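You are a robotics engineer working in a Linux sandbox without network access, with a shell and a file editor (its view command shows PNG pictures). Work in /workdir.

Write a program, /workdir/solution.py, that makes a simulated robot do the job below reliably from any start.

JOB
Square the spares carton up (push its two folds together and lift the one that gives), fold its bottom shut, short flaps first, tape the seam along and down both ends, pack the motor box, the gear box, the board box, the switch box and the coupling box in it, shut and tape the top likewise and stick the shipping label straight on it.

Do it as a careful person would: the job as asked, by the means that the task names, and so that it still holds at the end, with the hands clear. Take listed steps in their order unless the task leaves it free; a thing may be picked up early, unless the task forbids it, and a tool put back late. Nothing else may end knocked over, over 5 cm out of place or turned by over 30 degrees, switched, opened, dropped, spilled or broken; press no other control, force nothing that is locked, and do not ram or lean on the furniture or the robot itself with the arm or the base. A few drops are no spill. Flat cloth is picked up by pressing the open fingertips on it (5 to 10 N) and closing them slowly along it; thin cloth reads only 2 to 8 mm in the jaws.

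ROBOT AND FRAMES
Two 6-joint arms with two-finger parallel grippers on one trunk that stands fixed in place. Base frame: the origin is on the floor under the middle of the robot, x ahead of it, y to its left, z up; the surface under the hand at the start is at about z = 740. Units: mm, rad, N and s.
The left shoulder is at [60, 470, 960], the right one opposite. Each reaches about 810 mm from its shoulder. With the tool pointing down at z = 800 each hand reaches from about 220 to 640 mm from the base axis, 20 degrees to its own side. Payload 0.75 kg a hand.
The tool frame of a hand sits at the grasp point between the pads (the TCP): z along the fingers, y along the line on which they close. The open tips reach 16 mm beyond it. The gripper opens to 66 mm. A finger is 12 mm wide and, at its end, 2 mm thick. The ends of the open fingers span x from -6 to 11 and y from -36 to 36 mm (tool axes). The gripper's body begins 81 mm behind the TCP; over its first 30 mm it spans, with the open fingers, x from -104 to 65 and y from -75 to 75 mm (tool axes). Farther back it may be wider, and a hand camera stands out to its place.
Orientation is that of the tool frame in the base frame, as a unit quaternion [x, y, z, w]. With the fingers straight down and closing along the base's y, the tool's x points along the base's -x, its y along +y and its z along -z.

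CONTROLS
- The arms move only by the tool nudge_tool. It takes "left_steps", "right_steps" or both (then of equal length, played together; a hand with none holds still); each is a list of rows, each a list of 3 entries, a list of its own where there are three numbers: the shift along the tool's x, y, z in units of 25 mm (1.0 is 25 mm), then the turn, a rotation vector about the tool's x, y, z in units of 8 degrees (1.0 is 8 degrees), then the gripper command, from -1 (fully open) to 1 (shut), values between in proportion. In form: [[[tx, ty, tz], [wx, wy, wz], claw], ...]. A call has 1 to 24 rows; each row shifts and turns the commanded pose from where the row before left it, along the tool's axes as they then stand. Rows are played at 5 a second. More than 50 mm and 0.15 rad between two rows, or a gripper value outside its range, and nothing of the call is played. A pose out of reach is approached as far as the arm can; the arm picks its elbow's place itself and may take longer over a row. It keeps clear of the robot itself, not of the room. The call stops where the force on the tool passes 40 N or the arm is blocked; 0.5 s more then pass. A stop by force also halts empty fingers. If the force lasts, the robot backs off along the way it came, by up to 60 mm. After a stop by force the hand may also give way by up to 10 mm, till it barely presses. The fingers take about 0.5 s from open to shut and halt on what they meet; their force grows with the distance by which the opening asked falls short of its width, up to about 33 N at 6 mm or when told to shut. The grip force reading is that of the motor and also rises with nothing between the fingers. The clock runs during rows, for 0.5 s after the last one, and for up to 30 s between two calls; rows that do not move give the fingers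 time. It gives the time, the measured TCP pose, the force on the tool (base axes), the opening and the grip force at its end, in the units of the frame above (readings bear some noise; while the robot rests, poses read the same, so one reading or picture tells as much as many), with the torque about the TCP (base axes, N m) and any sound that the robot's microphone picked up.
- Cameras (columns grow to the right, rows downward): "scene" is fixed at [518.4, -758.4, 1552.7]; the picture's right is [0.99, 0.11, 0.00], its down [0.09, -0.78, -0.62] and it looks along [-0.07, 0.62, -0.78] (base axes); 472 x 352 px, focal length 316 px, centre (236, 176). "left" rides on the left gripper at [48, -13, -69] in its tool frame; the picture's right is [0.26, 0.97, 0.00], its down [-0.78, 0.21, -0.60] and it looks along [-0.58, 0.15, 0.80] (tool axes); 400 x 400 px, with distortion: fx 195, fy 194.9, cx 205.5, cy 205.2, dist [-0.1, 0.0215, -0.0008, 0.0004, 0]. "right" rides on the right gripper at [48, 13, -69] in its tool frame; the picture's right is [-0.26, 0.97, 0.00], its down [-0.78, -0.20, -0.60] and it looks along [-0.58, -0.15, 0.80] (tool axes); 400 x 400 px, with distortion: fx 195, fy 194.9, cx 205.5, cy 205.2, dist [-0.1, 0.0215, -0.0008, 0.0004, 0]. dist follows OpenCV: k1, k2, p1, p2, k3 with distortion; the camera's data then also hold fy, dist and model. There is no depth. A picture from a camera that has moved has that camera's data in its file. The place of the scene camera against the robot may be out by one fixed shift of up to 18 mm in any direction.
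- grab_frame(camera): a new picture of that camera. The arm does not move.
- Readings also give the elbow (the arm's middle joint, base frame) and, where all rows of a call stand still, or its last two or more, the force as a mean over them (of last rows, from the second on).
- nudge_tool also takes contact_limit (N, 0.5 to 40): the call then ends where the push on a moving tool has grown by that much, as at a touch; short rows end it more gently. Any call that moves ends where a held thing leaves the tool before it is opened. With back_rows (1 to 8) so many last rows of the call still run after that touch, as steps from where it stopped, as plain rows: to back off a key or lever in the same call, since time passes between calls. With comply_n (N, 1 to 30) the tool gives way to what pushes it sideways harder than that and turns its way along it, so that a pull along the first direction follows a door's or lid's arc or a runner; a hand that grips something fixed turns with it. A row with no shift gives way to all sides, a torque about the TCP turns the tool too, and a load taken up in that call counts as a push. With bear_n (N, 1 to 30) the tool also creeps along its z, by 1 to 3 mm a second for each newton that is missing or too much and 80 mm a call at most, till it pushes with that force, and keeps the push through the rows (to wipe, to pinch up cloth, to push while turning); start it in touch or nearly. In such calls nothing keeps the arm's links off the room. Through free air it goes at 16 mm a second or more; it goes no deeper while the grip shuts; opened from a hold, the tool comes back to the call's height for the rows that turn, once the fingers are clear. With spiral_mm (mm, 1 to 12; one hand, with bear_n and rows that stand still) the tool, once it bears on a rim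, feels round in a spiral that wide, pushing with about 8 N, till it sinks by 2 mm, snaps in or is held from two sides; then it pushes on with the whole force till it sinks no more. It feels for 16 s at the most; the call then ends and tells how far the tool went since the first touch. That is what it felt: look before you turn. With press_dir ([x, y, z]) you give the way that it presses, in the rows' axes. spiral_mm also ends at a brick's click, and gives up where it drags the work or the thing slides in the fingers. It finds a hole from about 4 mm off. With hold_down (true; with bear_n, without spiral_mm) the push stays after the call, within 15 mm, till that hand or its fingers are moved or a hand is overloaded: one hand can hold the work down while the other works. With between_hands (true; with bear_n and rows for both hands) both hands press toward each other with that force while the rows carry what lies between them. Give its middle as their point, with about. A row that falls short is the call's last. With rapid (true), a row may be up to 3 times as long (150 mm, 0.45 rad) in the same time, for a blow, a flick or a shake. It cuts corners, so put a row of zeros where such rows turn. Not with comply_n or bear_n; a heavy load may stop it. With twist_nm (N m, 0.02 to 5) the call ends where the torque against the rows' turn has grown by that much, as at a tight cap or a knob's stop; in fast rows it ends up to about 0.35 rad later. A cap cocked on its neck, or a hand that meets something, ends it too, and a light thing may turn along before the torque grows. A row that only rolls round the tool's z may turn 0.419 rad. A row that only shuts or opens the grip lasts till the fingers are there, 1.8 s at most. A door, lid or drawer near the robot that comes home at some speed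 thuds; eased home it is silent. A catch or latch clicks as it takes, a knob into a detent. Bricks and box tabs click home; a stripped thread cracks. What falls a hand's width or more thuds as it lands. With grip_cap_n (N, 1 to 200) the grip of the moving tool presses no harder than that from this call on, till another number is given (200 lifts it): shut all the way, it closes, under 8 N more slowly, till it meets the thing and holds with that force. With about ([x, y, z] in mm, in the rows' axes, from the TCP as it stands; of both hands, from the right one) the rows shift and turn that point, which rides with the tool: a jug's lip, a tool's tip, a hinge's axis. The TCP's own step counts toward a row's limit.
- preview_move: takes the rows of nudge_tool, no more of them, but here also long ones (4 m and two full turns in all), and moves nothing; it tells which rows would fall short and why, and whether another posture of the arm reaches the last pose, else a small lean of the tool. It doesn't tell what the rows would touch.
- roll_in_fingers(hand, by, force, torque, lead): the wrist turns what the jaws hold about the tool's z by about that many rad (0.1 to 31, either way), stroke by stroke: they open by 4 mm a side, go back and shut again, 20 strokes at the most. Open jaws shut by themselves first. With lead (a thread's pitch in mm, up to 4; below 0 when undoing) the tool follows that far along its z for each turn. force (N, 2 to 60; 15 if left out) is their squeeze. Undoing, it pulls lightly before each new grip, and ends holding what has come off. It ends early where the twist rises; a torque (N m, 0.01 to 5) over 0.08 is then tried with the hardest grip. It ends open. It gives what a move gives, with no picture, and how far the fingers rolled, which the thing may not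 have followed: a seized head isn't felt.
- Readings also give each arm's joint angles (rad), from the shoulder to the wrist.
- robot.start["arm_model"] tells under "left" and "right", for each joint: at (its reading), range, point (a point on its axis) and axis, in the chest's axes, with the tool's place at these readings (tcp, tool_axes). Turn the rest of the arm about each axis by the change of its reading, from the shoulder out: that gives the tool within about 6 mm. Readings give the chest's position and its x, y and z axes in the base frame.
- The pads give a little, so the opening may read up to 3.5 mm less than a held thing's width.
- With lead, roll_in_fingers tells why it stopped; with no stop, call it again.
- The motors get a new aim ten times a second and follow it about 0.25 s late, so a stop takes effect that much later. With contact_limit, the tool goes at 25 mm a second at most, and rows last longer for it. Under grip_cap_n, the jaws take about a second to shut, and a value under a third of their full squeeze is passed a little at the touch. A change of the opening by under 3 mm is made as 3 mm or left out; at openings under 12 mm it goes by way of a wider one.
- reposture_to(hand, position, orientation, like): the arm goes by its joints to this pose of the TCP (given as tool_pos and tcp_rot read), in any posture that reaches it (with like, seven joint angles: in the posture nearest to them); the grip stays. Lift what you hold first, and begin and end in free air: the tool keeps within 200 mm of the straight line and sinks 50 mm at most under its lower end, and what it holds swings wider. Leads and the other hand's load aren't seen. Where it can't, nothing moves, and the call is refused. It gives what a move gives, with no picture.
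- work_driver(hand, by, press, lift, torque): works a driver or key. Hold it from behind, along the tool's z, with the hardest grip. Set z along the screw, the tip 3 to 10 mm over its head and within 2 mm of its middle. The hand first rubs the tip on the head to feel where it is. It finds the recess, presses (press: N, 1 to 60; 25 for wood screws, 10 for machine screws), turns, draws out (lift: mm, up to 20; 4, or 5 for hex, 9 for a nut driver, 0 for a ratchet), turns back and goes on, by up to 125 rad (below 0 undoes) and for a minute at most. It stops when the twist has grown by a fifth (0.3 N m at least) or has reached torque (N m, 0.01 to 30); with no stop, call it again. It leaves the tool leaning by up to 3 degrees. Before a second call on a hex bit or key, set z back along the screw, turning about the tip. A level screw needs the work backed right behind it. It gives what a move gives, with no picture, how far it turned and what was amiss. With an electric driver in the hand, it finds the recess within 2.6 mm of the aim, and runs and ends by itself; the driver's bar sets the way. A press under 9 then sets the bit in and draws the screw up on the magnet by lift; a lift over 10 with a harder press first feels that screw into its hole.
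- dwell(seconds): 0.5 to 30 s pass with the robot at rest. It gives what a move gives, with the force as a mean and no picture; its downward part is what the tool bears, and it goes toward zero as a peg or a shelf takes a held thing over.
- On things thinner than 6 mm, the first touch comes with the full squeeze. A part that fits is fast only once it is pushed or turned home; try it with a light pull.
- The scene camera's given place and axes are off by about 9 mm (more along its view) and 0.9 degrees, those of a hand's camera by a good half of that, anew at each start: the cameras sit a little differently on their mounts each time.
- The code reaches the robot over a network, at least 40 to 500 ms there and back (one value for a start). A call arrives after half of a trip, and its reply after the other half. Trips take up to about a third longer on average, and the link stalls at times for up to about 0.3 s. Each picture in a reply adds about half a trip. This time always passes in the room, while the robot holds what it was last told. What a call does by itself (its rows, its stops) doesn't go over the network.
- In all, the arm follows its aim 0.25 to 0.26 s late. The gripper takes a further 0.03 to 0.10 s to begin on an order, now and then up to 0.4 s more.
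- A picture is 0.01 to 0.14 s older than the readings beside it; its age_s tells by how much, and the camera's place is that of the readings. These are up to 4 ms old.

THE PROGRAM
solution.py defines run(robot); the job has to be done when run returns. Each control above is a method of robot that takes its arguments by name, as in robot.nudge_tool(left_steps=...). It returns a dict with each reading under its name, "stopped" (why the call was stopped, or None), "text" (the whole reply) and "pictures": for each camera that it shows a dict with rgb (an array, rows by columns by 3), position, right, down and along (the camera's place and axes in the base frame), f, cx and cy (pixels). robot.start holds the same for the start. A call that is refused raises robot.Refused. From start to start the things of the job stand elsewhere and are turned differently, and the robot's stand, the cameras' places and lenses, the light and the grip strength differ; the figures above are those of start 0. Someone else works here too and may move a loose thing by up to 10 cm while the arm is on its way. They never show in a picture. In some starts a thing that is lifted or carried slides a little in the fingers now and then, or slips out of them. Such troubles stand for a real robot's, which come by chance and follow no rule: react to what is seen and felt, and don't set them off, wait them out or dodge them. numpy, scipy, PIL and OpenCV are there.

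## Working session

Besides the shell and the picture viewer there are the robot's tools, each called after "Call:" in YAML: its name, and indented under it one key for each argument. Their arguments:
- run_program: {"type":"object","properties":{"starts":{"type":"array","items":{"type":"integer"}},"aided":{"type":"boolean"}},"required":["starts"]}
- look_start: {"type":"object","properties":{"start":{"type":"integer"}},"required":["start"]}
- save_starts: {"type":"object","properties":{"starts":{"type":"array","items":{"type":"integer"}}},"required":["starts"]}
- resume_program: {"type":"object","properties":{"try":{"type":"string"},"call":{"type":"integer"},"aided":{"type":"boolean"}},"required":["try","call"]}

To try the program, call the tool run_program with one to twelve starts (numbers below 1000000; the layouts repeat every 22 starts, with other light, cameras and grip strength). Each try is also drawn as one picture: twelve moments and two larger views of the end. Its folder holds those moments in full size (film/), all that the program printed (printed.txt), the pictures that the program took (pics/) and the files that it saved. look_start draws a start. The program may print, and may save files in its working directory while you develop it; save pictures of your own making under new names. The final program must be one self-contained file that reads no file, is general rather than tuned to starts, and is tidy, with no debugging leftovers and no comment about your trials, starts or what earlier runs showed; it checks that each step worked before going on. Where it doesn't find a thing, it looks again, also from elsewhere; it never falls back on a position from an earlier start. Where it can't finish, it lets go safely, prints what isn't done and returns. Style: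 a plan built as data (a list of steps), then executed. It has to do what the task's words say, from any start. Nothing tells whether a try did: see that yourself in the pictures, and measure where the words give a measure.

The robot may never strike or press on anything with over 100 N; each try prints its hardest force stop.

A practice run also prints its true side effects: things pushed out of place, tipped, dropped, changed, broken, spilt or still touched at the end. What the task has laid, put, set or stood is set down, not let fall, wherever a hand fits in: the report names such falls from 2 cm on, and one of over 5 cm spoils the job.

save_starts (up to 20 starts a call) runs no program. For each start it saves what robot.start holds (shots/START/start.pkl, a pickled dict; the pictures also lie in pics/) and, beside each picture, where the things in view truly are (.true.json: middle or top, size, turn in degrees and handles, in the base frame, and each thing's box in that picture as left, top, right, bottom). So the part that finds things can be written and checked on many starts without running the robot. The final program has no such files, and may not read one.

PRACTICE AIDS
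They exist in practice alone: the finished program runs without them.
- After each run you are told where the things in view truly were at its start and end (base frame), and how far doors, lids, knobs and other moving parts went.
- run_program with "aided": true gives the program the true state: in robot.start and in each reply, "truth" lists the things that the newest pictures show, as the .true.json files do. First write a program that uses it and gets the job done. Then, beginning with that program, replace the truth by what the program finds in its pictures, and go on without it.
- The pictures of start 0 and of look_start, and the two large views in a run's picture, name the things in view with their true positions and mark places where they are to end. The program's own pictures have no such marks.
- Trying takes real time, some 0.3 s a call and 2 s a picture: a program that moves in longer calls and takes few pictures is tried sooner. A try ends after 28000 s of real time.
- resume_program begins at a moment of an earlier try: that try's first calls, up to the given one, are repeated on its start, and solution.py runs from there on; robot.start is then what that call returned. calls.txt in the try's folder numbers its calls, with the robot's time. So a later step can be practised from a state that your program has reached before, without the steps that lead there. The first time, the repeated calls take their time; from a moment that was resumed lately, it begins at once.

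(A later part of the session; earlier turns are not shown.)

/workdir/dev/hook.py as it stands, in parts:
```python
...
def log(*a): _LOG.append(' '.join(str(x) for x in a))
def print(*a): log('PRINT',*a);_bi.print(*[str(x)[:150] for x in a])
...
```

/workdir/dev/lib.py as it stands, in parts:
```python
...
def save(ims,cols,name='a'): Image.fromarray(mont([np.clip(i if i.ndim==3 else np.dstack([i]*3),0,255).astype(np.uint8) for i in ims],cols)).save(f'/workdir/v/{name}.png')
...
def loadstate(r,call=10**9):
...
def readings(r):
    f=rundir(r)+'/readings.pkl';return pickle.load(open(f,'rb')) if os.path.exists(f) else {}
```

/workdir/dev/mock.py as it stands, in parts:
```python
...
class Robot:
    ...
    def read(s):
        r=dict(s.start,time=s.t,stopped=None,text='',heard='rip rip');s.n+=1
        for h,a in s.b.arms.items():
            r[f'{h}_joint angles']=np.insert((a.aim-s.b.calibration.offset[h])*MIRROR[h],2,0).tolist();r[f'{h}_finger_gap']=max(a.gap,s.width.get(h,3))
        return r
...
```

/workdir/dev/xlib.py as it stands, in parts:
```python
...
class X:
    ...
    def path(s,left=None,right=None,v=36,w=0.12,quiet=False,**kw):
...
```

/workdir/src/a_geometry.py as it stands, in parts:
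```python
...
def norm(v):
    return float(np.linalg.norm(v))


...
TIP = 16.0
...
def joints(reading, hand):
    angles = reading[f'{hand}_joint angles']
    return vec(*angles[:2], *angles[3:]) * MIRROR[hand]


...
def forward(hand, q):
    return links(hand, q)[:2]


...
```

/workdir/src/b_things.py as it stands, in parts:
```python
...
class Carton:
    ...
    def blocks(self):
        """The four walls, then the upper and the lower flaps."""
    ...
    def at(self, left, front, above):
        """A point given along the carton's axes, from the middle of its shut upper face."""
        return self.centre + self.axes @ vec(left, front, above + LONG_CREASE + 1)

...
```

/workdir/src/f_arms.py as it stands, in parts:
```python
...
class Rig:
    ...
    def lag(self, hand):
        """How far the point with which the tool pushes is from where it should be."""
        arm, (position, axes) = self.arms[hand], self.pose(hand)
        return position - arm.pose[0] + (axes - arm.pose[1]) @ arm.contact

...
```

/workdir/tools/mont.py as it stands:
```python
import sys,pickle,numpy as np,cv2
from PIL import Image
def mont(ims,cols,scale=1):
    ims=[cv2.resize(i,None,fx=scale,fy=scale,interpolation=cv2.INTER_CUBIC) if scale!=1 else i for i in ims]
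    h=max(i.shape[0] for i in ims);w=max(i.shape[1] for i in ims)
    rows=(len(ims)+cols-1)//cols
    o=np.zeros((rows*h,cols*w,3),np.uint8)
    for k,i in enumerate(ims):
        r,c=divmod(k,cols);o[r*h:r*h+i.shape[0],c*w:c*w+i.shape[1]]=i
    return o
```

```bash
cd /workdir && cat > dev/edge.py <<'E'
exec(open('/workdir/dev/lib.py').read())
import re
for d in sorted(glob.glob('/workdir/runs/11[45]_*')):
    r=os.path.basename(d);L=open(d+'/log.txt').read().split('\n')
    R=None
    ts=[int(m[1]) for l in L if (m:=re.match(r'#(\d+) t\d+ tape_seam:\d+ \| l .*F\(0,0,-7\)',l))]
    ce=[(int(m[1]),m[2]) for l in L if (m:=re.match(r'#(\d+) t\d+ cut_tape:\d+ \| l lag(\S+)',l))]
    for t in ts:
        e=next((c for c in ce if c[0]>t),None)
        if not e: continue
        R=R or readings(r);b=loadstate(r,t);c=b.carton;out=[]
        for n in range(t-1,e[0]+1):
            x=R.get(n)
            if x and 'left_joint angles' in x:
                p,ax=forward('left',joints(x,'left')+b.calibration.offset['left'])
                out.append((n,(p+ax[:,2]*TIP-c.at(0,0,0))@c.axes))
        P=np.array([o[1] for o in out]);
        print(r[4:],'top' if c.shut_below else 'bot','press',P[1],'end',P[-2],'minz %.1f'%P[1:-1,2].min(),'lift lag',e[1])
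        if '72' in r or '56' in r: print('    ',' '.join(f'{n}:{p[0]:.0f},{p[1]:.0f},{p[2]:.1f}' for i,(n,p) in enumerate(out) if i==0 or norm(p-out[i-1][1])>.4))
E
python dev/edge.py
```

```text
start56 bot press [ 80.8 -72.5  -1.3] end [ 80.2 -73.5  -0.2] minz -1.7 lift lag (2,0,-2)
     297:81,-73,33.3 298:81,-72,-1.3 301:81,-72,-1.7 303:81,-73,-0.4 304:81,-73,-1.7 305:80,-73,-0.3 316:80,-74,-0.3 331:80,-72,-0.2 333:80,-73,-0.2 336:81,-73,37.5
start56 top press [ 83.2 -66.6   0.4] end [ 81.9 -67.3   0.5] minz -1.3 lift lag (-5,3,-22)
     625:84,-67,24.8 626:83,-67,0.4 633:83,-67,-1.3 634:83,-66,-1.3 638:83,-67,-0.5 641:83,-67,-0.5 645:83,-67,-0.3 663:82,-67,-0.3 666:82,-67,0.5 668:87,-68,18.5
start57 bot press [ 83.1 -69.2   0.3] end [ 82.8 -70.7   0.2] minz -0.0 lift lag (1,2,-2)
start57 top press [ 83.6 -70.6   1.2] end [ 82.6 -70.8   2.9] minz 1.2 lift lag (0,1,0)
start58 bot press [ 81.1 -64.9   1.7] end [ 80.7 -64.    1.8] minz 1.0 lift lag (-5,-3,-13)
start59 bot press [ 82.3 -65.5  -0.9] end [ 82.1 -66.3  -1.8] minz -2.0 lift lag (-5,-3,-12)
start59 top press [ 83.3 -74.9   0.1] end [ 82.  -74.2  -0.6] minz -0.8 lift lag (3,3,-2)
start62 bot press [ 81.2 -71.2   0.4] end [ 80.8 -71.4  -0.4] minz -0.8 lift lag (2,0,0)
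start62 top press [ 82.7 -71.6   1.4] end [ 82.1 -71.1   0.9] minz 0.4 lift lag (1,0,0)
start63 bot press [ 84.7 -71.3  -0.6] end [ 84.4 -71.7  -0.6] minz -0.8 lift lag (-1,1,-2)
start63 top press [ 83.1 -71.6   0.5] end [ 82.1 -71.1   0.7] minz 0.5 lift lag (1,0,0)
start65 bot press [ 83.  -68.7  -3.4] end [ 82.6 -68.9  -3.1] minz -3.4 lift lag (-1,-1,-1)
start65 top press [ 84.8 -72.5  -1.4] end [ 83.5 -72.4  -1.7] minz -2.5 lift lag (3,2,2)
start66 bot press [ 83.4 -67.2  -1.4] end [ 83.  -67.7  -1.2] minz -1.4 lift lag (-2,0,-10)
start66 top press [ 84.3 -73.2   0.2] end [ 83.1 -73.3   0. ] minz -0.9 lift lag (2,3,-1)
start67 bot press [ 81.8 -71.9   1.5] end [ 81.3 -71.3   1.3] minz 1.1 lift lag (0,0,0)
start67 top press [ 80.7 -72.8   3.1] end [ 79.9 -73.1   3.4] minz 1.9 lift lag (0,0,-2)
start68 bot press [ 82.5 -70.2   1.7] end [ 82.4 -70.4   0.1] minz 0.1 lift lag (1,0,0)
start68 top press [ 81.7 -70.9   3.2] end [ 80.7 -71.7   2.1] minz 1.1 lift lag (2,-1,2)
start69 bot press [ 82.3 -69.2  -1. ] end [ 81.5 -70.2  -0.8] minz -1.2 lift lag (0,-1,-2)
start70 bot press [ 83.6 -76.4  -0.8] end [ 83.  -78.2  -0.7] minz -0.9 lift lag (5,7,-4)
start70 top press [ 83.4 -71.    1.9] end [ 81.6 -70.    2.3] minz 0.4 lift lag (1,0,-1)
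start71 bot press [ 80.  -71.5  -1.4] end [ 79.4 -71.9  -1.2] minz -2.1 lift lag (3,-2,-3)
start71 top press [ 82.2 -70.9  -0.3] end [ 80.6 -70.9  -0.7] minz -0.9 lift lag (2,-1,0)
start72 bot press [ 82.3 -68.1  -1.6] end [ 81.6 -69.4  -0.8] minz -1.6 lift lag (2,0,-3)
     328:82,-70,31.2 329:82,-68,-1.6 331:82,-69,-1.3 339:82,-70,-1.0 358:82,-68,-1.0 360:82,-69,-0.8 362:81,-72,37.0
start72 top press [ 83.6 -73.4   0.4] end [ 82.  -73.4  -0. ] minz -0.4 lift lag (0,4,-14)
     638:83,-73,35.4 639:84,-73,0.4 644:83,-74,1.5 645:83,-74,1.5 652:83,-74,0.1 653:83,-73,0.1 660:82,-73,0.9 661:82,-73,1.0 667:82,-73,-0.4 669:82,-73,-0.4 679:82,-73,-0.0 681:85,-73,26.2
start73 bot press [ 81.8 -70.2  -1.1] end [ 81.  -70.6  -0.4] minz -1.3 lift lag (1,1,-3)
start73 top press [ 83.7 -69.9   1.1] end [ 83.4 -70.2   0.9] minz 0.7 lift lag (1,1,-1)
start74 bot press [ 82.7 -77.8  -0.4] end [ 81.8 -78.3   0.3] minz -0.4 lift lag (8,4,-3)
start74 top press [ 84.1 -71.5   1.2] end [ 83.7 -71.8   0.3] minz 0.3 lift lag (1,2,1)
start75 bot press [ 82.6 -70.7   1.7] end [ 81.9 -71.6   1.7] minz -0.1 lift lag (1,1,-1)
start75 top press [ 82.  -69.9   3. ] end [ 81.4 -69.9   2.7] minz 2.2 lift lag (-1,-1,0)
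start76 bot press [ 80.8 -72.2  -0.3] end [ 80.2 -72.6  -0.5] minz -0.8 lift lag (2,1,-2)
start76 top press [ 81.4 -72.3   2.5] end [ 80.4 -72.3   1.8] minz 1.0 lift lag (0,1,0)
start77 bot press [ 83.2 -68.8   0.6] end [ 83.  -69.5  -0.3] minz -0.3 lift lag (-2,-1,-3)
start77 top press [ 82.7 -82.1   2.3] end [ 81.3 -81.4   2.6] minz 1.8 lift lag (9,5,0)
start78 bot press [ 82.1 -71.4   0.1] end [ 81.6 -71.3  -0.3] minz -0.7 lift lag (2,1,-1)
start78 top press [ 83.2 -73.1   1.3] end [ 81.9 -72.7   1.6] minz 0.6 lift lag (3,1,-1)
start79 bot press [ 84.4 -70.4   0.8] end [ 84.2 -70.   -0.3] minz -0.6 lift lag (0,1,1)
start79 top press [ 83.3 -72.9   1.4] end [ 81.8 -72.3   1.2] minz 1.2 lift lag (1,1,1)
```

```bash
cd /workdir && ls runs/115_start72 runs/115_start72/film | tr '\n' ' '; cat > /tmp/v1.py <<'E'
exec(open('/workdir/dev/lib.py').read())
for r,lo,hi in (('115_start72',675,720),('114_start56',660,720)):
    R=readings(r)
    print(r,[(n,list(x['pictures'])) for n,x in R.items() if lo<=n<=hi and x['pictures']])
E
python /tmp/v1.py; for s in 58 59 66; do grep -n -A4 "cut_tape:.*| l" runs/114_start$s/log.txt | cut -c1-170 | head -6; done
```

```text
runs/115_start72: calls.txt film film.png log.txt moves.pkl pics printed.txt readings.pkl solution.py state0032.pkl state0046.pkl state0195.pkl state0221.pkl state0234.pkl state0255.pkl state0263.pkl state0278.pkl state0298.pkl state0310.pkl state0318.pkl state0349.pkl state0362.pkl state0376.pkl state0386.pkl state0387.pkl state0410.pkl state0423.pkl state0451.pkl state0477.pkl state0502.pkl state0529.pkl state0554.pkl state0569.pkl state0574.pkl state0586.pkl state0606.pkl state0619.pkl state0629.pkl state0662.pkl state0681.pkl state0695.pkl state0719.pkl  runs/115_start72/film: 00_0s.png 01_228s.png 02_496s.png 03_671s.png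 04_762s.png 05_1000s.png 06_1006s.png 07_1121s.png 08_1181s.png 09_1187s.png 10_1196s.png 11_1199s.png 115_start72 [(682, ['scene']), (684, ['right']), (695, ['right']), (696, ['scene']), (697, ['scene']), (700, ['scene']), (702, ['right']), (703, ['scene']), (704, ['scene']), (706, ['scene']), (707, ['scene']), (709, ['right']), (710, ['scene']), (711, ['scene']), (713, ['scene']), (714, ['scene']), (716, ['right']), (717, ['scene']), (718, ['scene']), (720, ['scene'])]
114_start56 [(669, ['scene']), (675, ['right']), (687, ['right']), (688, ['scene']), (689, ['scene']), (690, ['scene']), (692, ['left']), (696, ['right']), (698, ['scene']), (699, ['scene']), (700, ['scene']), (702, ['right']), (703, ['scene']), (705, ['right']), (706, ['scene']), (708, ['scene']), (710, ['right']), (711, ['scene']), (713, ['scene']), (714, ['scene']), (716, ['right']), (717, ['scene']), (719, ['right']), (720, ['scene'])]
300:#355 t704 cut_tape:2560 | l lag(-5,-3,-13) r1 g0.0 F(0,0,0) est(-2,5,3) rd7
301-   cpu 1 site [ 446.  -189.1  128.5]
302-MARK 355
303-   RIPS 3 aside -18.0 grip [-50.3   1.7 -14.4  43.6   8.5]
304-    snap 356:  [378, -248, 876] y-49.0 t90; backB 90; backW 92; frontB 90; leftB 90; leftW 88; rightB 90
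310:#380 t707 cut_tape:2560 | l lag(-5,-3,-12) r1 g0.0 F(0,0,0) est(0,2,2) rd6
311-   cpu 0 site [ 432.4 -204.   126.4]
312-MARK 380
313-   RIPS 2 aside -9.0 grip [-50.   -1.5 -10.6  46.1   2.7]
314-    snap 381:  [367, -250, 876] y-53.0 t90; backB 90; backW 91; frontB 90; leftB 90; leftW 89; rightB 90; rightW 89
--
308:#381 t796 cut_tape:2560 | l lag(-2,0,-10) r1 g0.0 F(0,0,0) est(-1,2,0) rd5
309-   cpu 0 site [ 446.9 -190.   128.7]
310-MARK 381
311-   RIPS 2 aside -9.0 grip [-55.   -0.9 -12.2  47.8  -0.8]
312-    snap 382:  [383, -254, 876] y-51.0 t90; backB 90; frontB 90; leftB 90; rightB 90; rightW 88
--
```

```bash
cd /workdir && cat > /tmp/v1.py <<'E'
exec(open('/workdir/dev/lib.py').read())
ims=[]
def pic(r,n,cam):
    return cv2.imdecode(readings(r)[n]['pictures'][cam]['rgb'],1)
a=pic('114_start56',692,'left');ims.append(cv2.resize(a,(800,800),interpolation=cv2.INTER_CUBIC))
a=pic('114_start56',669,'scene')[60:220,150:310];ims.append(cv2.resize(a,(800,800),interpolation=cv2.INTER_CUBIC))
save(ims,2)
E
python /tmp/v1.py
```

```text
(no output)
```

View /workdir/v/a.png

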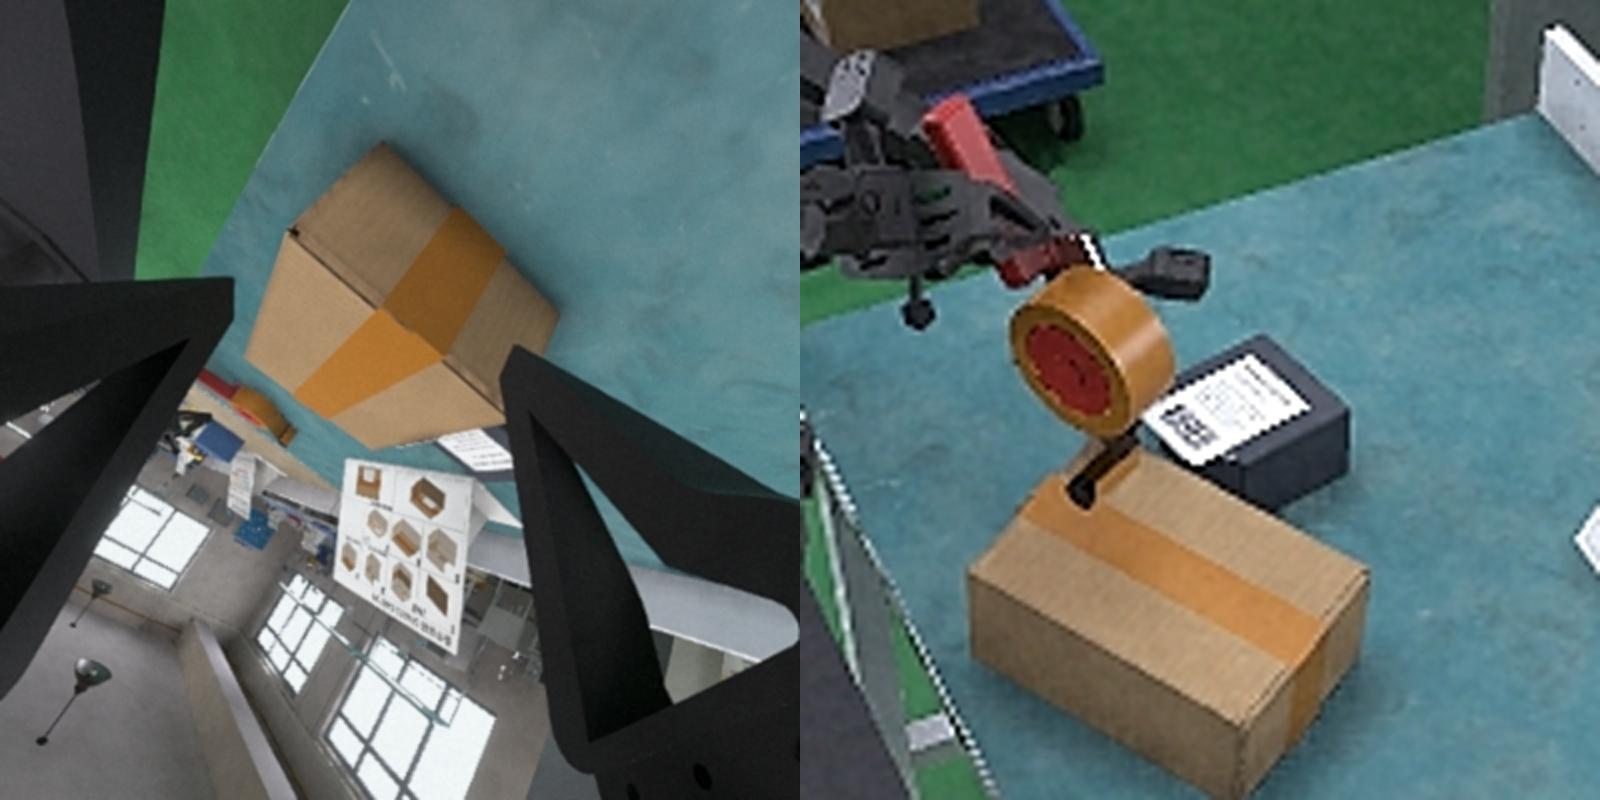

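View /workdir/runs/115_start72/film/11_1199s.png

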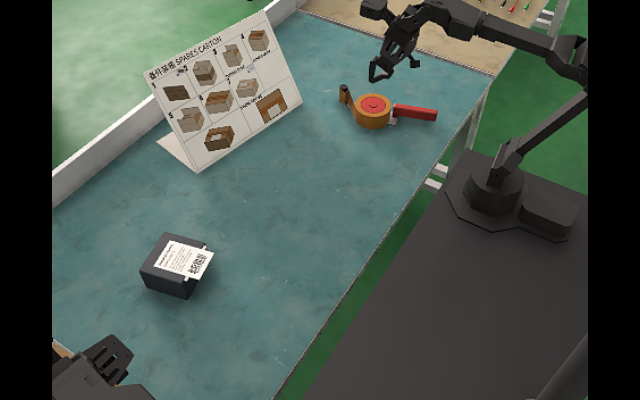

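View /workdir/runs/115_start72/film.png

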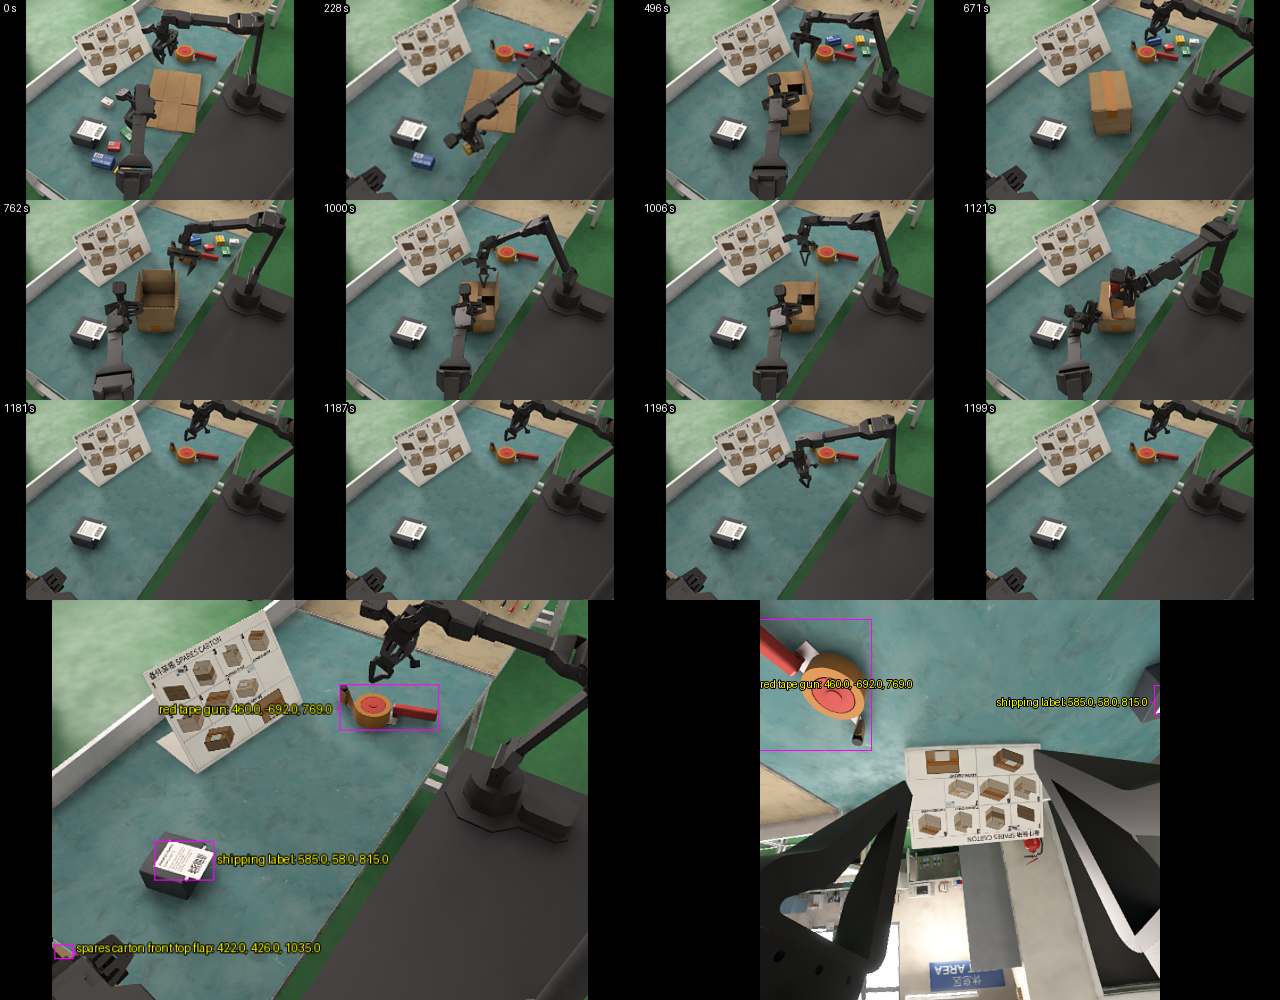

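```bash
cd /workdir && cat > /tmp/v2.py <<'E'
exec(open('/workdir/dev/lib.py').read())
for r,lo,hi in (('115_start72',636,700),('114_start56',660,690)):
    R=readings(r);b=loadstate(r,lo+5)
    for n,x in R.items():
        if lo<=n<=hi and 'left_joint angles' in x and (n>676 or r[-2:]=='56'):
            p,ax=forward('left',joints(x,'left')+b.calibration.offset['left'])
            T={t['name']:t for t in x.get('truth') or []}
            s=''
            for k,t in T.items():
                if 'spares' in k and 'now' not in t and 'inside' not in k: s+=f" {k} {t.get('centre')} {t.get('yaw')} {t.get('tilt')}"
            print(n,x['time'],'tip',p+ax[:,2]*TIP,'z',np.round(ax[:,2]*100),'y',np.round(ax[:,1]*100),'g',x['left_finger_gap'],'gf',x['left_grasp_force'],'F',x['left_contact_force'],x['stopped'],s)
E
python /tmp/v2.py; sed -n 60,200p src/a_geometry.py
```

```text
677 1139.7 tip [ 438.9 -123.5  842.6] z [  0. -85. -53.] y [ -0.  53. -85.] g 0.0 gf 22.9 F [-1.8, 3.3, 13.3] None  spares carton [492.0, -190.0, 792.0] -61.0 90
678 1141.0 tip [ 438.9 -123.5  842.6] z [  0. -85. -53.] y [ -0.  53. -85.] g 0.0 gf 23.1 F [-2.8, 2.5, 14.5] None  spares carton [492.0, -190.0, 792.0] -61.0 90
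679 1146.4 tip [ 439.1 -123.7  843. ] z [  0. -85. -53.] y [ -0.  53. -85.] g 0.0 gf 23.5 F [-2.2, 1.7, 12.4] None  spares carton [492.0, -190.0, 792.0] -61.0 90
680 1147.6 tip [ 439.1 -123.7  843. ] z [  0. -85. -53.] y [ -0.  53. -85.] g 0.0 gf 23.9 F [-2.2, 2.2, 14.3] None  spares carton [492.0, -190.0, 792.0] -61.0 90
681 1149.0 tip [ 436.9 -121.1  869.2] z [ -1. -84. -55.] y [ -1.  55. -84.] g 0.0 gf 23.3 F [0.6, -1.8, -10.6] None  spares carton [489.0, -182.0, 811.0] -61.0 92
683 1152.9 tip [ 381.4  437.7 1094.7] z [ 45.  -5. -89.] y [ 10. 100.  -0.] g 65.6 gf 0.1 F [9.2, -1.3, 0.2] None  spares carton [466.0, 478.0, 1052.0] -30.0 141
685 1158.7 tip [ 380.1  437.8 1093.6] z [ 44.  -4. -90.] y [ 10. 100.  -0.] g 65.6 gf 0.0 F [6.6, 0.0, -0.8] None  spares carton [465.0, 478.0, 1051.0] -30.0 141
686 1161.5 tip [ 379.8  437.8 1093.1] z [ 44.  -4. -90.] y [ 10. 100.  -0.] g 65.6 gf 0.2 F [5.7, 0.7, -1.5] None  spares carton [465.0, 478.0, 1050.0] -30.0 141
687 1162.7 tip [ 379.8  437.8 1093.1] z [ 44.  -4. -90.] y [ 10. 100.  -0.] g 65.6 gf 0.0 F [5.0, -0.9, -2.8] None  spares carton [464.0, 478.0, 1050.0] -30.0 141
688 1163.7 tip [ 379.5  437.9 1093.7] z [ 44.  -4. -90.] y [ 10. 100.  -0.] g 65.6 gf 0.1 F [5.0, -0.6, -1.8] None  spares carton [464.0, 478.0, 1050.0] -30.0 141
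689 1164.7 tip [ 379.5  437.9 1093.7] z [ 44.  -4. -90.] y [ 10. 100.  -0.] g 65.6 gf 0.0 F [5.7, -1.3, -2.8] None  spares carton [464.0, 478.0, 1050.0] -30.0 141
690 1165.7 tip [ 379.5  437.9 1093.7] z [ 44.  -4. -90.] y [ 10. 100.  -0.] g 65.6 gf 0.1 F [6.0, 0.2, -2.1] None  spares carton [464.0, 478.0, 1050.0] -30.0 141
691 1169.1 tip [ 379.2  438.3 1092.9] z [ 44.  -4. -90.] y [ 10. 100.   0.] g 65.6 gf 0.1 F [5.0, -0.4, -3.2] None  spares carton [464.0, 478.0, 1049.0] -30.0 141
692 1170.2 tip [ 379.2  438.3 1092.9] z [ 44.  -4. -90.] y [ 10. 100.   0.] g 65.6 gf 0.1 F [4.0, -0.5, -3.1] None  spares carton [464.0, 478.0, 1049.0] -30.0 141
693 1171.3 tip [ 379.2  438.3 1092.9] z [ 44.  -4. -90.] y [ 10. 100.   0.] g 65.6 gf 0.1 F [4.7, -0.5, -3.6] None  spares carton [464.0, 478.0, 1049.0] -30.0 140
694 1173.3 tip [ 379.   438.3 1093.6] z [ 44.  -4. -90.] y [ 10. 100.   0.] g 65.6 gf 0.1 F [4.3, -0.3, -3.5] None  spares carton [464.0, 478.0, 1049.0] -30.0 140
698 1179.5 tip [ 378.6  438.4 1092.8] z [ 44.  -4. -90.] y [ 10. 100.   0.] g 65.6 gf 0.0 F [3.7, -0.7, -3.8] None  spares carton [463.0, 478.0, 1049.0] -30.0 140
699 1180.5 tip [ 378.6  438.4 1092.8] z [ 44.  -4. -90.] y [ 10. 100.   0.] g 65.6 gf 0.1 F [3.4, -0.6, -3.4] None  spares carton [463.0, 478.0, 1049.0] -30.0 140
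660 1178.7 tip [ 435.8 -120.7  842.7] z [  1. -86. -52.] y [ -2.  52. -86.] g 0.0 gf 24.1 F [-3.7, 3.7, 17.6] None  spares carton [491.0, -181.0, 792.0] -59.0 90
661 1179.8 tip [ 435.8 -120.7  842.7] z [  1. -86. -52.] y [ -2.  52. -86.] g 0.0 gf 24.1 F [-2.2, 3.5, 15.9] None  spares carton [491.0, -181.0, 792.0] -59.0 90
662 1180.9 tip [ 435.8 -120.7  842.7] z [  1. -86. -52.] y [ -2.  52. -86.] g 0.0 gf 24.4 F [-2.1, 3.5, 17.3] None  spares carton [491.0, -181.0, 792.0] -59.0 90
663 1182.4 tip [ 436.2 -120.7  842.7] z [  1. -86. -52.] y [ -2.  52. -86.] g 0.0 gf 24.0 F [-2.5, 3.5, 17.9] None  spares carton [491.0, -181.0, 792.0] -59.0 90
664 1184.7 tip [ 436.2 -120.7  842.7] z [  1. -86. -52.] y [ -2.  52. -86.] g 0.0 gf 23.6 F [-1.9, 3.5, 16.9] None  spares carton [491.0, -181.0, 792.0] -59.0 90
665 1186.0 tip [ 436.2 -120.7  842.7] z [  1. -86. -52.] y [ -2.  52. -86.] g 0.0 gf 24.4 F [-1.6, 4.2, 17.5] None  spares carton [491.0, -181.0, 792.0] -59.0 90
666 1191.5 tip [ 436.5 -121.   843.5] z [  1. -86. -52.] y [ -2.  52. -86.] g 0.0 gf 23.8 F [-2.8, 3.7, 17.5] None  spares carton [491.0, -181.0, 792.0] -59.0 90
667 1192.8 tip [ 436.5 -121.   843.5] z [  1. -86. -52.] y [ -2.  52. -86.] g 0.0 gf 23.8 F [-1.5, 3.2, 17.6] None  spares carton [491.0, -181.0, 792.0] -59.0 90
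668 1194.2 tip [ 434.7 -116.2  861.5] z [  1. -83. -55.] y [ -4.  55. -83.] g 0.0 gf 24.5 F [1.0, -2.5, -11.4] None  spares carton [488.0, -172.0, 805.0] -59.0 91
670 1195.5 tip [ 436.5 -117.4  870.6] z [  1. -84. -55.] y [ -3.  54. -84.] g 0.0 gf 25.0 F [2.1, -2.4, -10.3] None  spares carton [490.0, -171.0, 811.0] -58.0 92
671 1197.3 tip [450.  -11.5 917. ] z [  2. -72. -70.] y [ 16.  69. -71.] g 65.8 gf 0.1 F [-5.1, 1.4, -1.5] stopped in row 6 (left hand): the force on the tool passed its limit at 40 N (the readings are from after the stop); the commanded pose is now the measured one  spares carton [506.0, -47.0, 792.0] -78.0 90
672 1198.4 tip [443.7 -18.4 919.4] z [  1. -72. -69.] y [ 17.  68. -71.] g 65.8 gf 0.0 F [-4.5, 5.0, -1.6] None  spares carton [506.0, -47.0, 792.0] -78.0 90
673 1199.3 tip [448.  -13.8 919. ] z [  1. -72. -69.] y [ 16.  68. -71.] g 65.8 gf 0.0 F [1.3, -2.1, 0.5] None  spares carton [506.0, -47.0, 792.0] -78.0 90
674 1202.6 tip [ 382.9  439.2 1101.6] z [ 47.  -5. -88.] y [ 10. 100.   0.] g 65.8 gf 0.2 F [5.9, -1.5, 4.2] None  spares carton [506.0, -47.0, 792.0] -78.0 90
676 1204.1 tip [ 382.9  439.2 1101.6] z [ 47.  -5. -88.] y [ 10. 100.   0.] g 65.8 gf 0.1 F [6.9, -1.5, 3.5] None  spares carton [506.0, -47.0, 792.0] -78.0 90
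677 1209.6 tip [ 382.1  439.3 1101.6] z [ 47.  -5. -88.] y [10. 99.  0.] g 65.8 gf 0.0 F [3.2, -2.0, 1.7] None  spares carton [506.0, -47.0, 792.0] -78.0 90
678 1212.7 tip [ 382.1  439.3 1101.6] z [ 47.  -5. -88.] y [10. 99.  0.] g 65.8 gf 0.0 F [3.0, -1.8, 1.0] None  spares carton [506.0, -47.0, 792.0] -78.0 90
679 1214.0 tip [ 382.2  439.6 1101.6] z [ 47.  -5. -88.] y [ 10. 100.   0.] g 65.8 gf 0.0 F [3.3, -1.2, 1.3] None  spares carton [506.0, -47.0, 792.0] -78.0 90
680 1215.0 tip [ 381.8  439.6 1100.8] z [ 46.  -5. -88.] y [ 10. 100.   0.] g 65.8 gf 0.0 F [2.8, -1.2, 1.5] None  spares carton [506.0, -47.0, 792.0] -78.0 90
681 1216.1 tip [ 381.8  439.6 1100.8] z [ 46.  -5. -88.] y [ 10. 100.   0.] g 65.8 gf 0.1 F [1.7, -0.5, 0.2] None  spares carton [506.0, -47.0, 792.0] -78.0 90
682 1217.2 tip [ 381.8  439.6 1100.8] z [ 46.  -5. -88.] y [ 10. 100.   0.] g 65.8 gf 0.1 F [2.9, -1.0, 0.1] None  spares carton [506.0, -47.0, 792.0] -78.0 90
683 1220.7 tip [ 381.7  439.7 1101.2] z [ 46.  -5. -88.] y [ 10. 100.   0.] g 65.8 gf 0.1 F [3.0, -1.0, -0.7] None  spares carton [506.0, -47.0, 792.0] -78.0 90
684 1221.8 tip [ 381.7  439.7 1101.2] z [ 46.  -5. -88.] y [ 10. 100.   0.] g 65.8 gf 0.1 F [2.3, -1.2, 0.9] None  spares carton [506.0, -47.0, 792.0] -78.0 90
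685 1224.0 tip [ 381.7  439.7 1101.2] z [ 46.  -5. -88.] y [ 10. 100.   0.] g 65.8 gf 0.1 F [2.0, -1.0, 0.2] None  spares carton [506.0, -47.0, 792.0] -78.0 90
686 1226.0 tip [ 381.7  439.7 1101.2] z [ 46.  -5. -88.] y [ 10. 100.   0.] g 65.8 gf 0.1 F [1.2, -1.4, 0.5] None  spares carton [506.0, -47.0, 792.0] -78.0 90
    """Unit vector along the compass angle yaw, pointing down by dip."""
    return vec(cos(yaw) * cos(dip), sin(yaw) * cos(dip), -sin(dip))


def bearing(v):
    return float(np.degrees(np.arctan2(v[1], v[0])))


def ramp(value, zero, one):
    return np.clip((value - zero) / (one - zero), 0, 1)


def turn(axis, rad):
    """Rotation about coordinate axis 0, 1 or 2; rad may be an array."""
    i, j = (axis + 1) % 3, (axis + 2) % 3
    m = np.zeros(np.shape(rad) + (3, 3))
    m[..., axis, axis] = 1
    m[..., i, i] = m[..., j, j] = np.cos(rad)
    m[..., j, i] = np.sin(rad)
    m[..., i, j] = -m[..., j, i]
    return m


def yawed(yaw):
    return turn(2, np.radians(yaw))


def spin(rotation_vector):
    return cv2.Rodrigues(np.array(rotation_vector, float))[0]


def spin_of(axes):
    return Rotation.from_matrix(axes).as_rotvec()


def axes_zx(z, x):
    z = unit(z)
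    x = unit(x - z * (x @ z))
    return np.column_stack([x, cross(z, x), z])


def axes_zy(z, y):
    z = unit(z)
    y = unit(y - z * (y @ z))
    return np.column_stack([cross(y, z), y, z])


def compose(a, b):
    return a[0] + a[1] @ b[0], a[1] @ b[1]


def invert(a):
    return -a[1].T @ a[0], a[1].T


def shifted(pose, shift):
    return (pose[0] + shift,) + tuple(pose[1:])


def between(a, b, stride, swing):
    """Poses from a (left out) to b, at most stride mm and swing rad apart."""
    return blend(a, b, step_count(a, b, stride, swing))


def step_count(a, b, stride, swing):
    need = max(norm(b[0] - a[0]) / stride, norm(spin_of(a[1].T @ b[1])) / swing)
    return max(1, int(np.ceil(need - 1e-6)))


def blend(a, b, count):
    twist = spin_of(a[1].T @ b[1])
    return [(a[0] + (b[0] - a[0]) * t, a[1] @ spin(twist * t))
            for t in np.arange(1, count + 1) / count]


def block(centre, axes, size):
    """A cuboid as four rows: its centre and its three half edges."""
    return np.vstack([centre, (axes * np.asarray(size, float) / 2).T])


def corners(blocks):
    blocks = np.asarray(blocks)
    return blocks[..., :1, :] + SIGNS @ blocks[..., 1:, :]


def room_to_blocks(balls, blocks):
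    """Distance of each ball (x, y, z, radius) from the nearest block."""
    blocks = np.asarray(blocks)
    half = np.linalg.norm(blocks[:, 1:], axis=2)
    edges = blocks[:, 1:] / half[..., None]
    along = (balls[..., :3] @ edges.reshape(-1, 3).T).reshape(balls.shape[:-1] + half.shape)
    out = np.abs(along - np.einsum('nij,nj->ni', edges, blocks[:, 0])) - half
    distance = np.linalg.norm(np.maximum(out, 0), axis=-1) + np.minimum(out.max(-1), 0)
    return distance.min(-1) - balls[..., 3]


def room_between(blocks, others):
    """Distance between two sets of blocks, going by points spread over them."""
    def spread(parts):
        points = np.asarray(parts)[:, :1] + LATTICE @ np.asarray(parts)[:, 1:]
        return np.insert(points.reshape(-1, 3), 3, 0, axis=1)
    return min(room_to_blocks(spread(blocks), others).min(),
               room_to_blocks(spread(others), blocks).min())


def room_to_balls(balls, others):
    """Distance of each ball from the nearest of the other balls."""
    a, b = balls[..., :3], others[:, :3]
    square = (a * a).sum(-1)[..., None] + (b * b).sum(-1) - 2 * a @ b.T
    return (np.sqrt(np.maximum(square, 0)) - others[:, 3]).min(-1) - balls[..., 3]


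# -------------------------------------------------------------- kinematics

SHOULDER = {'left': vec(60, 470, 960), 'right': vec(60, -470, 960)}
MIRROR = {'left': vec(-1, 1, 1, -1, 1, -1), 'right': np.ones(6)}
CAMERA = {'left': vec(48, -13, -69), 'right': vec(48, 13, -69)}
UPPER_ARM, FOREARM, HAND_LENGTH, CRANK = 305.9, 300.0, 199.7, 0.1974
REACH = 600.0
LOWEST = vec(-3.054, -1.815, 0.035, -3.054, -1.833, -3.054)
HIGHEST = vec(3.054, 1.222, 3.107, 3.054, 2.199, 3.054)
TOOL_IN_WRIST = np.array([[0, 0, 1.0], [0, 1, 0], [-1, 0, 0]])
OPEN, SHUT = 66.0, 0.0
TIP = 16.0
FINGER_SHAPE = vec(-1.6, 8.3, 0, 2, -24.8, 21.4, 6.4, 29.4)
PLATFORM = block(vec(-120, 0, 783), np.eye(3), (600, 1400, 100))


def joints(reading, hand):
    angles = reading[f'{hand}_joint angles']
    return vec(*angles[:2], *angles[3:]) * MIRROR[hand]


def links(hand, q):
    """Tool position and axes, elbow, wrist and joint axes; q may be a stack of postures."""
    q = np.asarray(q, float)
    waist = turn(2, q[..., 0])
    elbow = SHOULDER[hand] + (waist @ turn(1, q[..., 1] + CRANK))[..., 2] * UPPER_ARM
    forearm = waist @ turn(1, q[..., 1] + q[..., 2] - np.pi / 2)
    wrist = elbow + forearm[..., 0] * FOREARM
    rolled = forearm @ turn(0, q[..., 3])
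```

```bash
cd /workdir && cat dev/x13.py dev/x17.py dev/mk.py; sed -n 200,302p src/a_geometry.py; cat > /tmp/t.py <<'E'
exec(open('/workdir/dev/lib.py').read())
for s in (68,70,72,73,75):
    b=loadstate(f'115_start{s}',50);c=b.carton;print(s,c.centre,c.yaw,c.opening);print(np.array([k[0] for k in c.blocks()]).T)
E
python /tmp/t.py
```

```text
_perform1=perform
def perform(bench,step):
    n=bench.heard.count('rip');ok=_perform1(bench,step)
    if 'tape' in step.action.__name__: log('   RIPS',bench.heard.count('rip')-n,'aside',bench.gun_aside,'grip',bench.gun_grip)
    if not ok or step.action.__name__ not in('park_boxes','choose_site','pack_box'): snap(bench)
    if step.action.__name__ in('pack_box','park_boxes'): log('   boxes',_truth(bench.robot.last,' box'))
    return ok
_sl=see_laid_label
def see_laid_label(b):
    g=b.label;_sl(b);t=_TRUTH.get('shipping label');t and log(f'  #{_N[0]} label',g,'->',b.label,'truth',t['centre'],t['yaw']+90,t['foot_top_z'])
_lay=plan_label
def plan_label(b,P,m):
    p=_lay(b,P,m)
    if b is _B[0]: log('   plan_label',m,p and p[:2])
    return p
_ts=tape_shown;_VOTES=[]
def tape_shown(*a):
    v=_ts(*a);_VOTES.append(''.join('.+-'[int(x)] for x in v));return v
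_bs=bare_stretches
def bare_stretches(b):
    _VOTES.clear();r=_bs(b);log(f'   TAPEPIC {_N[0]}',*[' '.join(_VOTES[i:i+6])+' |' for i in (0,6,12)]);return r
SNAP|={'fold_back_flap','drag_box'}
_pd=plan_drag
def plan_drag(b,n,h):
    r=_pd(b,n,h);log('   DRAG',n,r[0],b.things[n][0][0],r[2],r[3]);return r
SPLIT['push_front_flap']=1
def back_off(b): pass
def give_up(*a): pass
PLAN[:]=[Step('front',fold_front_flap,tries=1)]
_snap0=snap
def tip(s,h): p,a=s.pose(h);return (p+a[:,2]*TIP-s.carton.at(0,0,0))@s.carton.axes
def snap(s,what='spares',camera='scene'):
    _snap0(s);log('      L',tip(s,'left'),'R',tip(s,'right'),vec(*s.reading['right_contact_force'])@s.carton.axes)
"python dev/mk.py [experiment.py]: builds solution.py; with an argument, the logging hook and the experiment are appended"
import glob,sys,pickle,os,json
src=''.join(open(f).read() for f in sorted(glob.glob('/workdir/src/*.py')))
if len(sys.argv)>1:
    if not os.path.exists('/workdir/dev/starts.json'):
        json.dump({s:pickle.load(open(f'/workdir/shots/{s}/start.pkl','rb'))['pictures']['scene']['position'] for s in range(80)},open('/workdir/dev/starts.json','w'),default=list)
    res=None
    if len(sys.argv)>2:
        import base64,zlib
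        res=(int(sys.argv[3]),base64.b64encode(zlib.compress(open(sorted(glob.glob(f'/workdir/runs/{sys.argv[2]}*/state{int(sys.argv[3]):04d}.pkl'))[0],'rb').read())).decode())
    src+=f'\n\nRESUME={res!r}'
    src+='\n\nSTARTS='+open('/workdir/dev/starts.json').read()+'\n'+open('/workdir/dev/hook.py').read()+open(sys.argv[1]).read()
compile(src,'solution.py','exec');open('/workdir/solution.py','w').write(src);print(len(src.split('\n')),'lines')
    rolled = forearm @ turn(0, q[..., 3])
    axes = rolled @ turn(1, q[..., 4]) @ turn(0, q[..., 5]) @ TOOL_IN_WRIST
    hinges = (waist[..., 2], waist[..., 1], waist[..., 1], forearm[..., 0], rolled[..., 1],
              axes[..., 2])
    return wrist + axes[..., 2] * HAND_LENGTH, axes, elbow, wrist, hinges


def forward(hand, q):
    return links(hand, q)[:2]


def inverse(hand, pose, flipped):
    """Joint angles for a tool pose, and how far the wrist is from the shoulder."""
    wrist = pose[0] - pose[1][:, 2] * HAND_LENGTH - SHOULDER[hand]
    span = norm(wrist)
    length = np.clip(span, 20, UPPER_ARM + FOREARM - 1e-6)
    slope = np.arctan2(np.hypot(wrist[0], wrist[1]), wrist[2])
    inner = np.arccos((UPPER_ARM ** 2 + length ** 2 - FOREARM ** 2) / (2 * UPPER_ARM * length))
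    outer = np.arccos((FOREARM ** 2 + length ** 2 - UPPER_ARM ** 2) / (2 * FOREARM * length))
    waist, shoulder = np.arctan2(wrist[1], wrist[0]), slope - inner - CRANK
    elbow = slope + outer - shoulder
    rest = (turn(2, waist) @ turn(1, shoulder + elbow - np.pi / 2)).T @ pose[1] @ TOOL_IN_WRIST.T
    side = -1 if flipped else 1
    bend = side * np.arccos(np.clip(rest[0, 0], -1, 1))
    roll = np.arctan2(side * rest[1, 0], -side * rest[2, 0])
    twist = np.arctan2(side * rest[0, 1], side * rest[0, 2])
    return vec(waist, shoulder, elbow, roll, bend, twist), span


def follow(hand, poses, flipped, offset):
    """Postures along straight moves through the poses, and about how many mm they have to spare."""
    fine = [poses[0]] + [p for a, b in zip(poses, poses[1:]) for p in between(a, b, 30, 0.15)]
    path, spans = zip(*(inverse(hand, pose, flipped) for pose in fine))
    path = np.array(path)
    jump = np.abs(np.diff(path, axis=0)).max(initial=0)
    read = path - offset
    spare = min((read - LOWEST).min() - 0.03, (HIGHEST - read).min() - 0.03,
                np.abs(read[:, 4]).min() - 0.12, 0.8 - jump)
    return path, min(spare * 200, REACH - max(spans))


def joint_torques(hand, q, forces):
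    """Joint torques (N m) of forces given as (point, force, number of joints that bear it)."""
    _, _, elbow, wrist, hinges = links(hand, q)
    pivots = [SHOULDER[hand]] * 2 + [elbow] + [wrist] * 3
    torque = np.zeros(6)
    for point, force, count in forces:
        for j in range(count):
            torque[j] += cross(point - pivots[j], force) @ hinges[j] / 1000
    return torque


def hand_balls(hand, gap):
    """The gripper as balls in its tool frame; the first FINGER_BALLS are the fingers."""
    balls = []
    for z, side in itertools.product((13, 4, -6, -18, -32, -46, -62), (-1, 1)):
        share = min(1, (TIP - z) / 64)
        radius = 1 + 10 * share
        spread = (6 + 22 * share if z > -55 else 19) - radius
        balls += [(x + 1, side * (gap / 2 + 6 * share + radius), z, radius + 1)
                  for x in (-spread, 0, spread)]
    balls += [(x, y, -91, 15) for x in (-7, 7) for y in np.linspace(-63, 63, 7)]
    balls += [(-8, 0, -122, 28), (-8, 0, -150, 28), (0, 0, -180, 26), (0, 0, -200, 28),
              (-45, 0, -115, 20), (-62, 0, -110, 21), (-82, 0, -107, 27),
              (30, CAMERA[hand][1], -84, 9), (49, CAMERA[hand][1], -75, 14)]
    return np.array(balls, float)


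FINGER_BALLS = 42
FOREARM_BALLS = np.array([(0.12, 36), (0.25, 38), (0.38, 30), (0.5, 26), (0.62, 26), (0.75, 30),
                          (0.88, 36), (1, 40)])
UPPER_ARM_BALLS = np.array([(0.15, 36), (0.3, 36), (0.45, 36), (0.6, 36), (0.75, 36), (0.9, 40)])


def arm_balls(hand, q, on_tool):
    """The whole arm as balls in the base frame, beginning with the balls on_tool."""
    position, axes, elbow, wrist, _ = (np.asarray(part) for part in links(hand, q))
    centres = [position[..., None, :] + on_tool[:, :3] @ np.swapaxes(axes, -1, -2)]
    for start, end, balls in ((wrist, elbow, FOREARM_BALLS),
                              (elbow, SHOULDER[hand], UPPER_ARM_BALLS)):
        centres.append(start[..., None, :] + balls[:, :1] * (end - start)[..., None, :])
    centres = np.concatenate(centres, axis=-2)
    radii = np.concatenate([on_tool[:, 3], FOREARM_BALLS[:, 1], UPPER_ARM_BALLS[:, 1]])
    radii = np.broadcast_to(radii[:, None], centres.shape[:-1] + (1,))
    return np.concatenate([centres, radii], axis=-1)


def touching(point, normal, axes, gap, across=0.0):
    """Waypoint that sets the fingers' end (across: along the jaws' line) on a face."""
    corner = np.interp(axes[:, 0] @ normal, (-0.2, 0.2), FINGER_SHAPE[1::-1])
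    return point - axes @ vec(corner, across, TIP), axes, gap


def pushing(waypoint, force):
    return tuple(waypoint[:3]) + (force,)


def force_of(waypoint):
    return waypoint[3] if len(waypoint) > 3 else np.zeros(3)


def drawn_back(waypoint, distance, gap):
    return waypoint[0] - waypoint[1][:, 2] * distance, waypoint[1], gap
68 [ 427.2 -342.6  747. ] 95.39385220978897 2.0
[[ 415.9  438.4  419.2  435.1  326.8  349.3  326.1  342.1  505.   527.6  512.3  528.2]
 [-223.1 -462.2 -258.  -427.2 -231.5 -470.6 -266.8 -436.  -214.7 -453.7 -249.3 -418.4]
 [ 749.   745.   742.   751.9  749.   745.   742.   751.9  749.   745.   742.   751.9]]
70 [ 439.5 -298.1  747. ] 96.85213083637365 2.0
[[ 425.1  453.8  429.3  449.6  336.3  364.9  336.5  356.8  514.   542.7  522.2  542.4]
 [-178.9 -417.3 -213.8 -382.4 -189.6 -428.  -224.9 -393.6 -168.2 -406.6 -202.6 -371.3]
 [ 749.   745.   742.   751.9  749.   745.   742.   751.9  749.   745.   742.   751.9]]
72 [ 398.3 -349.2  747. ] 111.97429105035657 2.0
[[ 353.4  443.3  366.6  430.1  270.4  360.3  279.9  343.4  436.4  526.3  453.3  516.8]
 [-237.8 -460.5 -270.4 -427.9 -271.3 -494.  -305.4 -462.9 -204.3 -427.  -235.4 -393. ]
 [ 749.   745.   742.   751.9  749.   745.   742.   751.9  749.   745.   742.   751.9]]Traceback (most recent call last):
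  File "/tmp/t.py", line 3, in <module>
    b=loadstate(f'115_start{s}',50);c=b.carton;print(s,c.centre,c.yaw,c.opening);print(np.array([k[0] for k in c.blocks()]).T)
  File "<string>", line 34, in loadstate
IndexError: list index out of range
```

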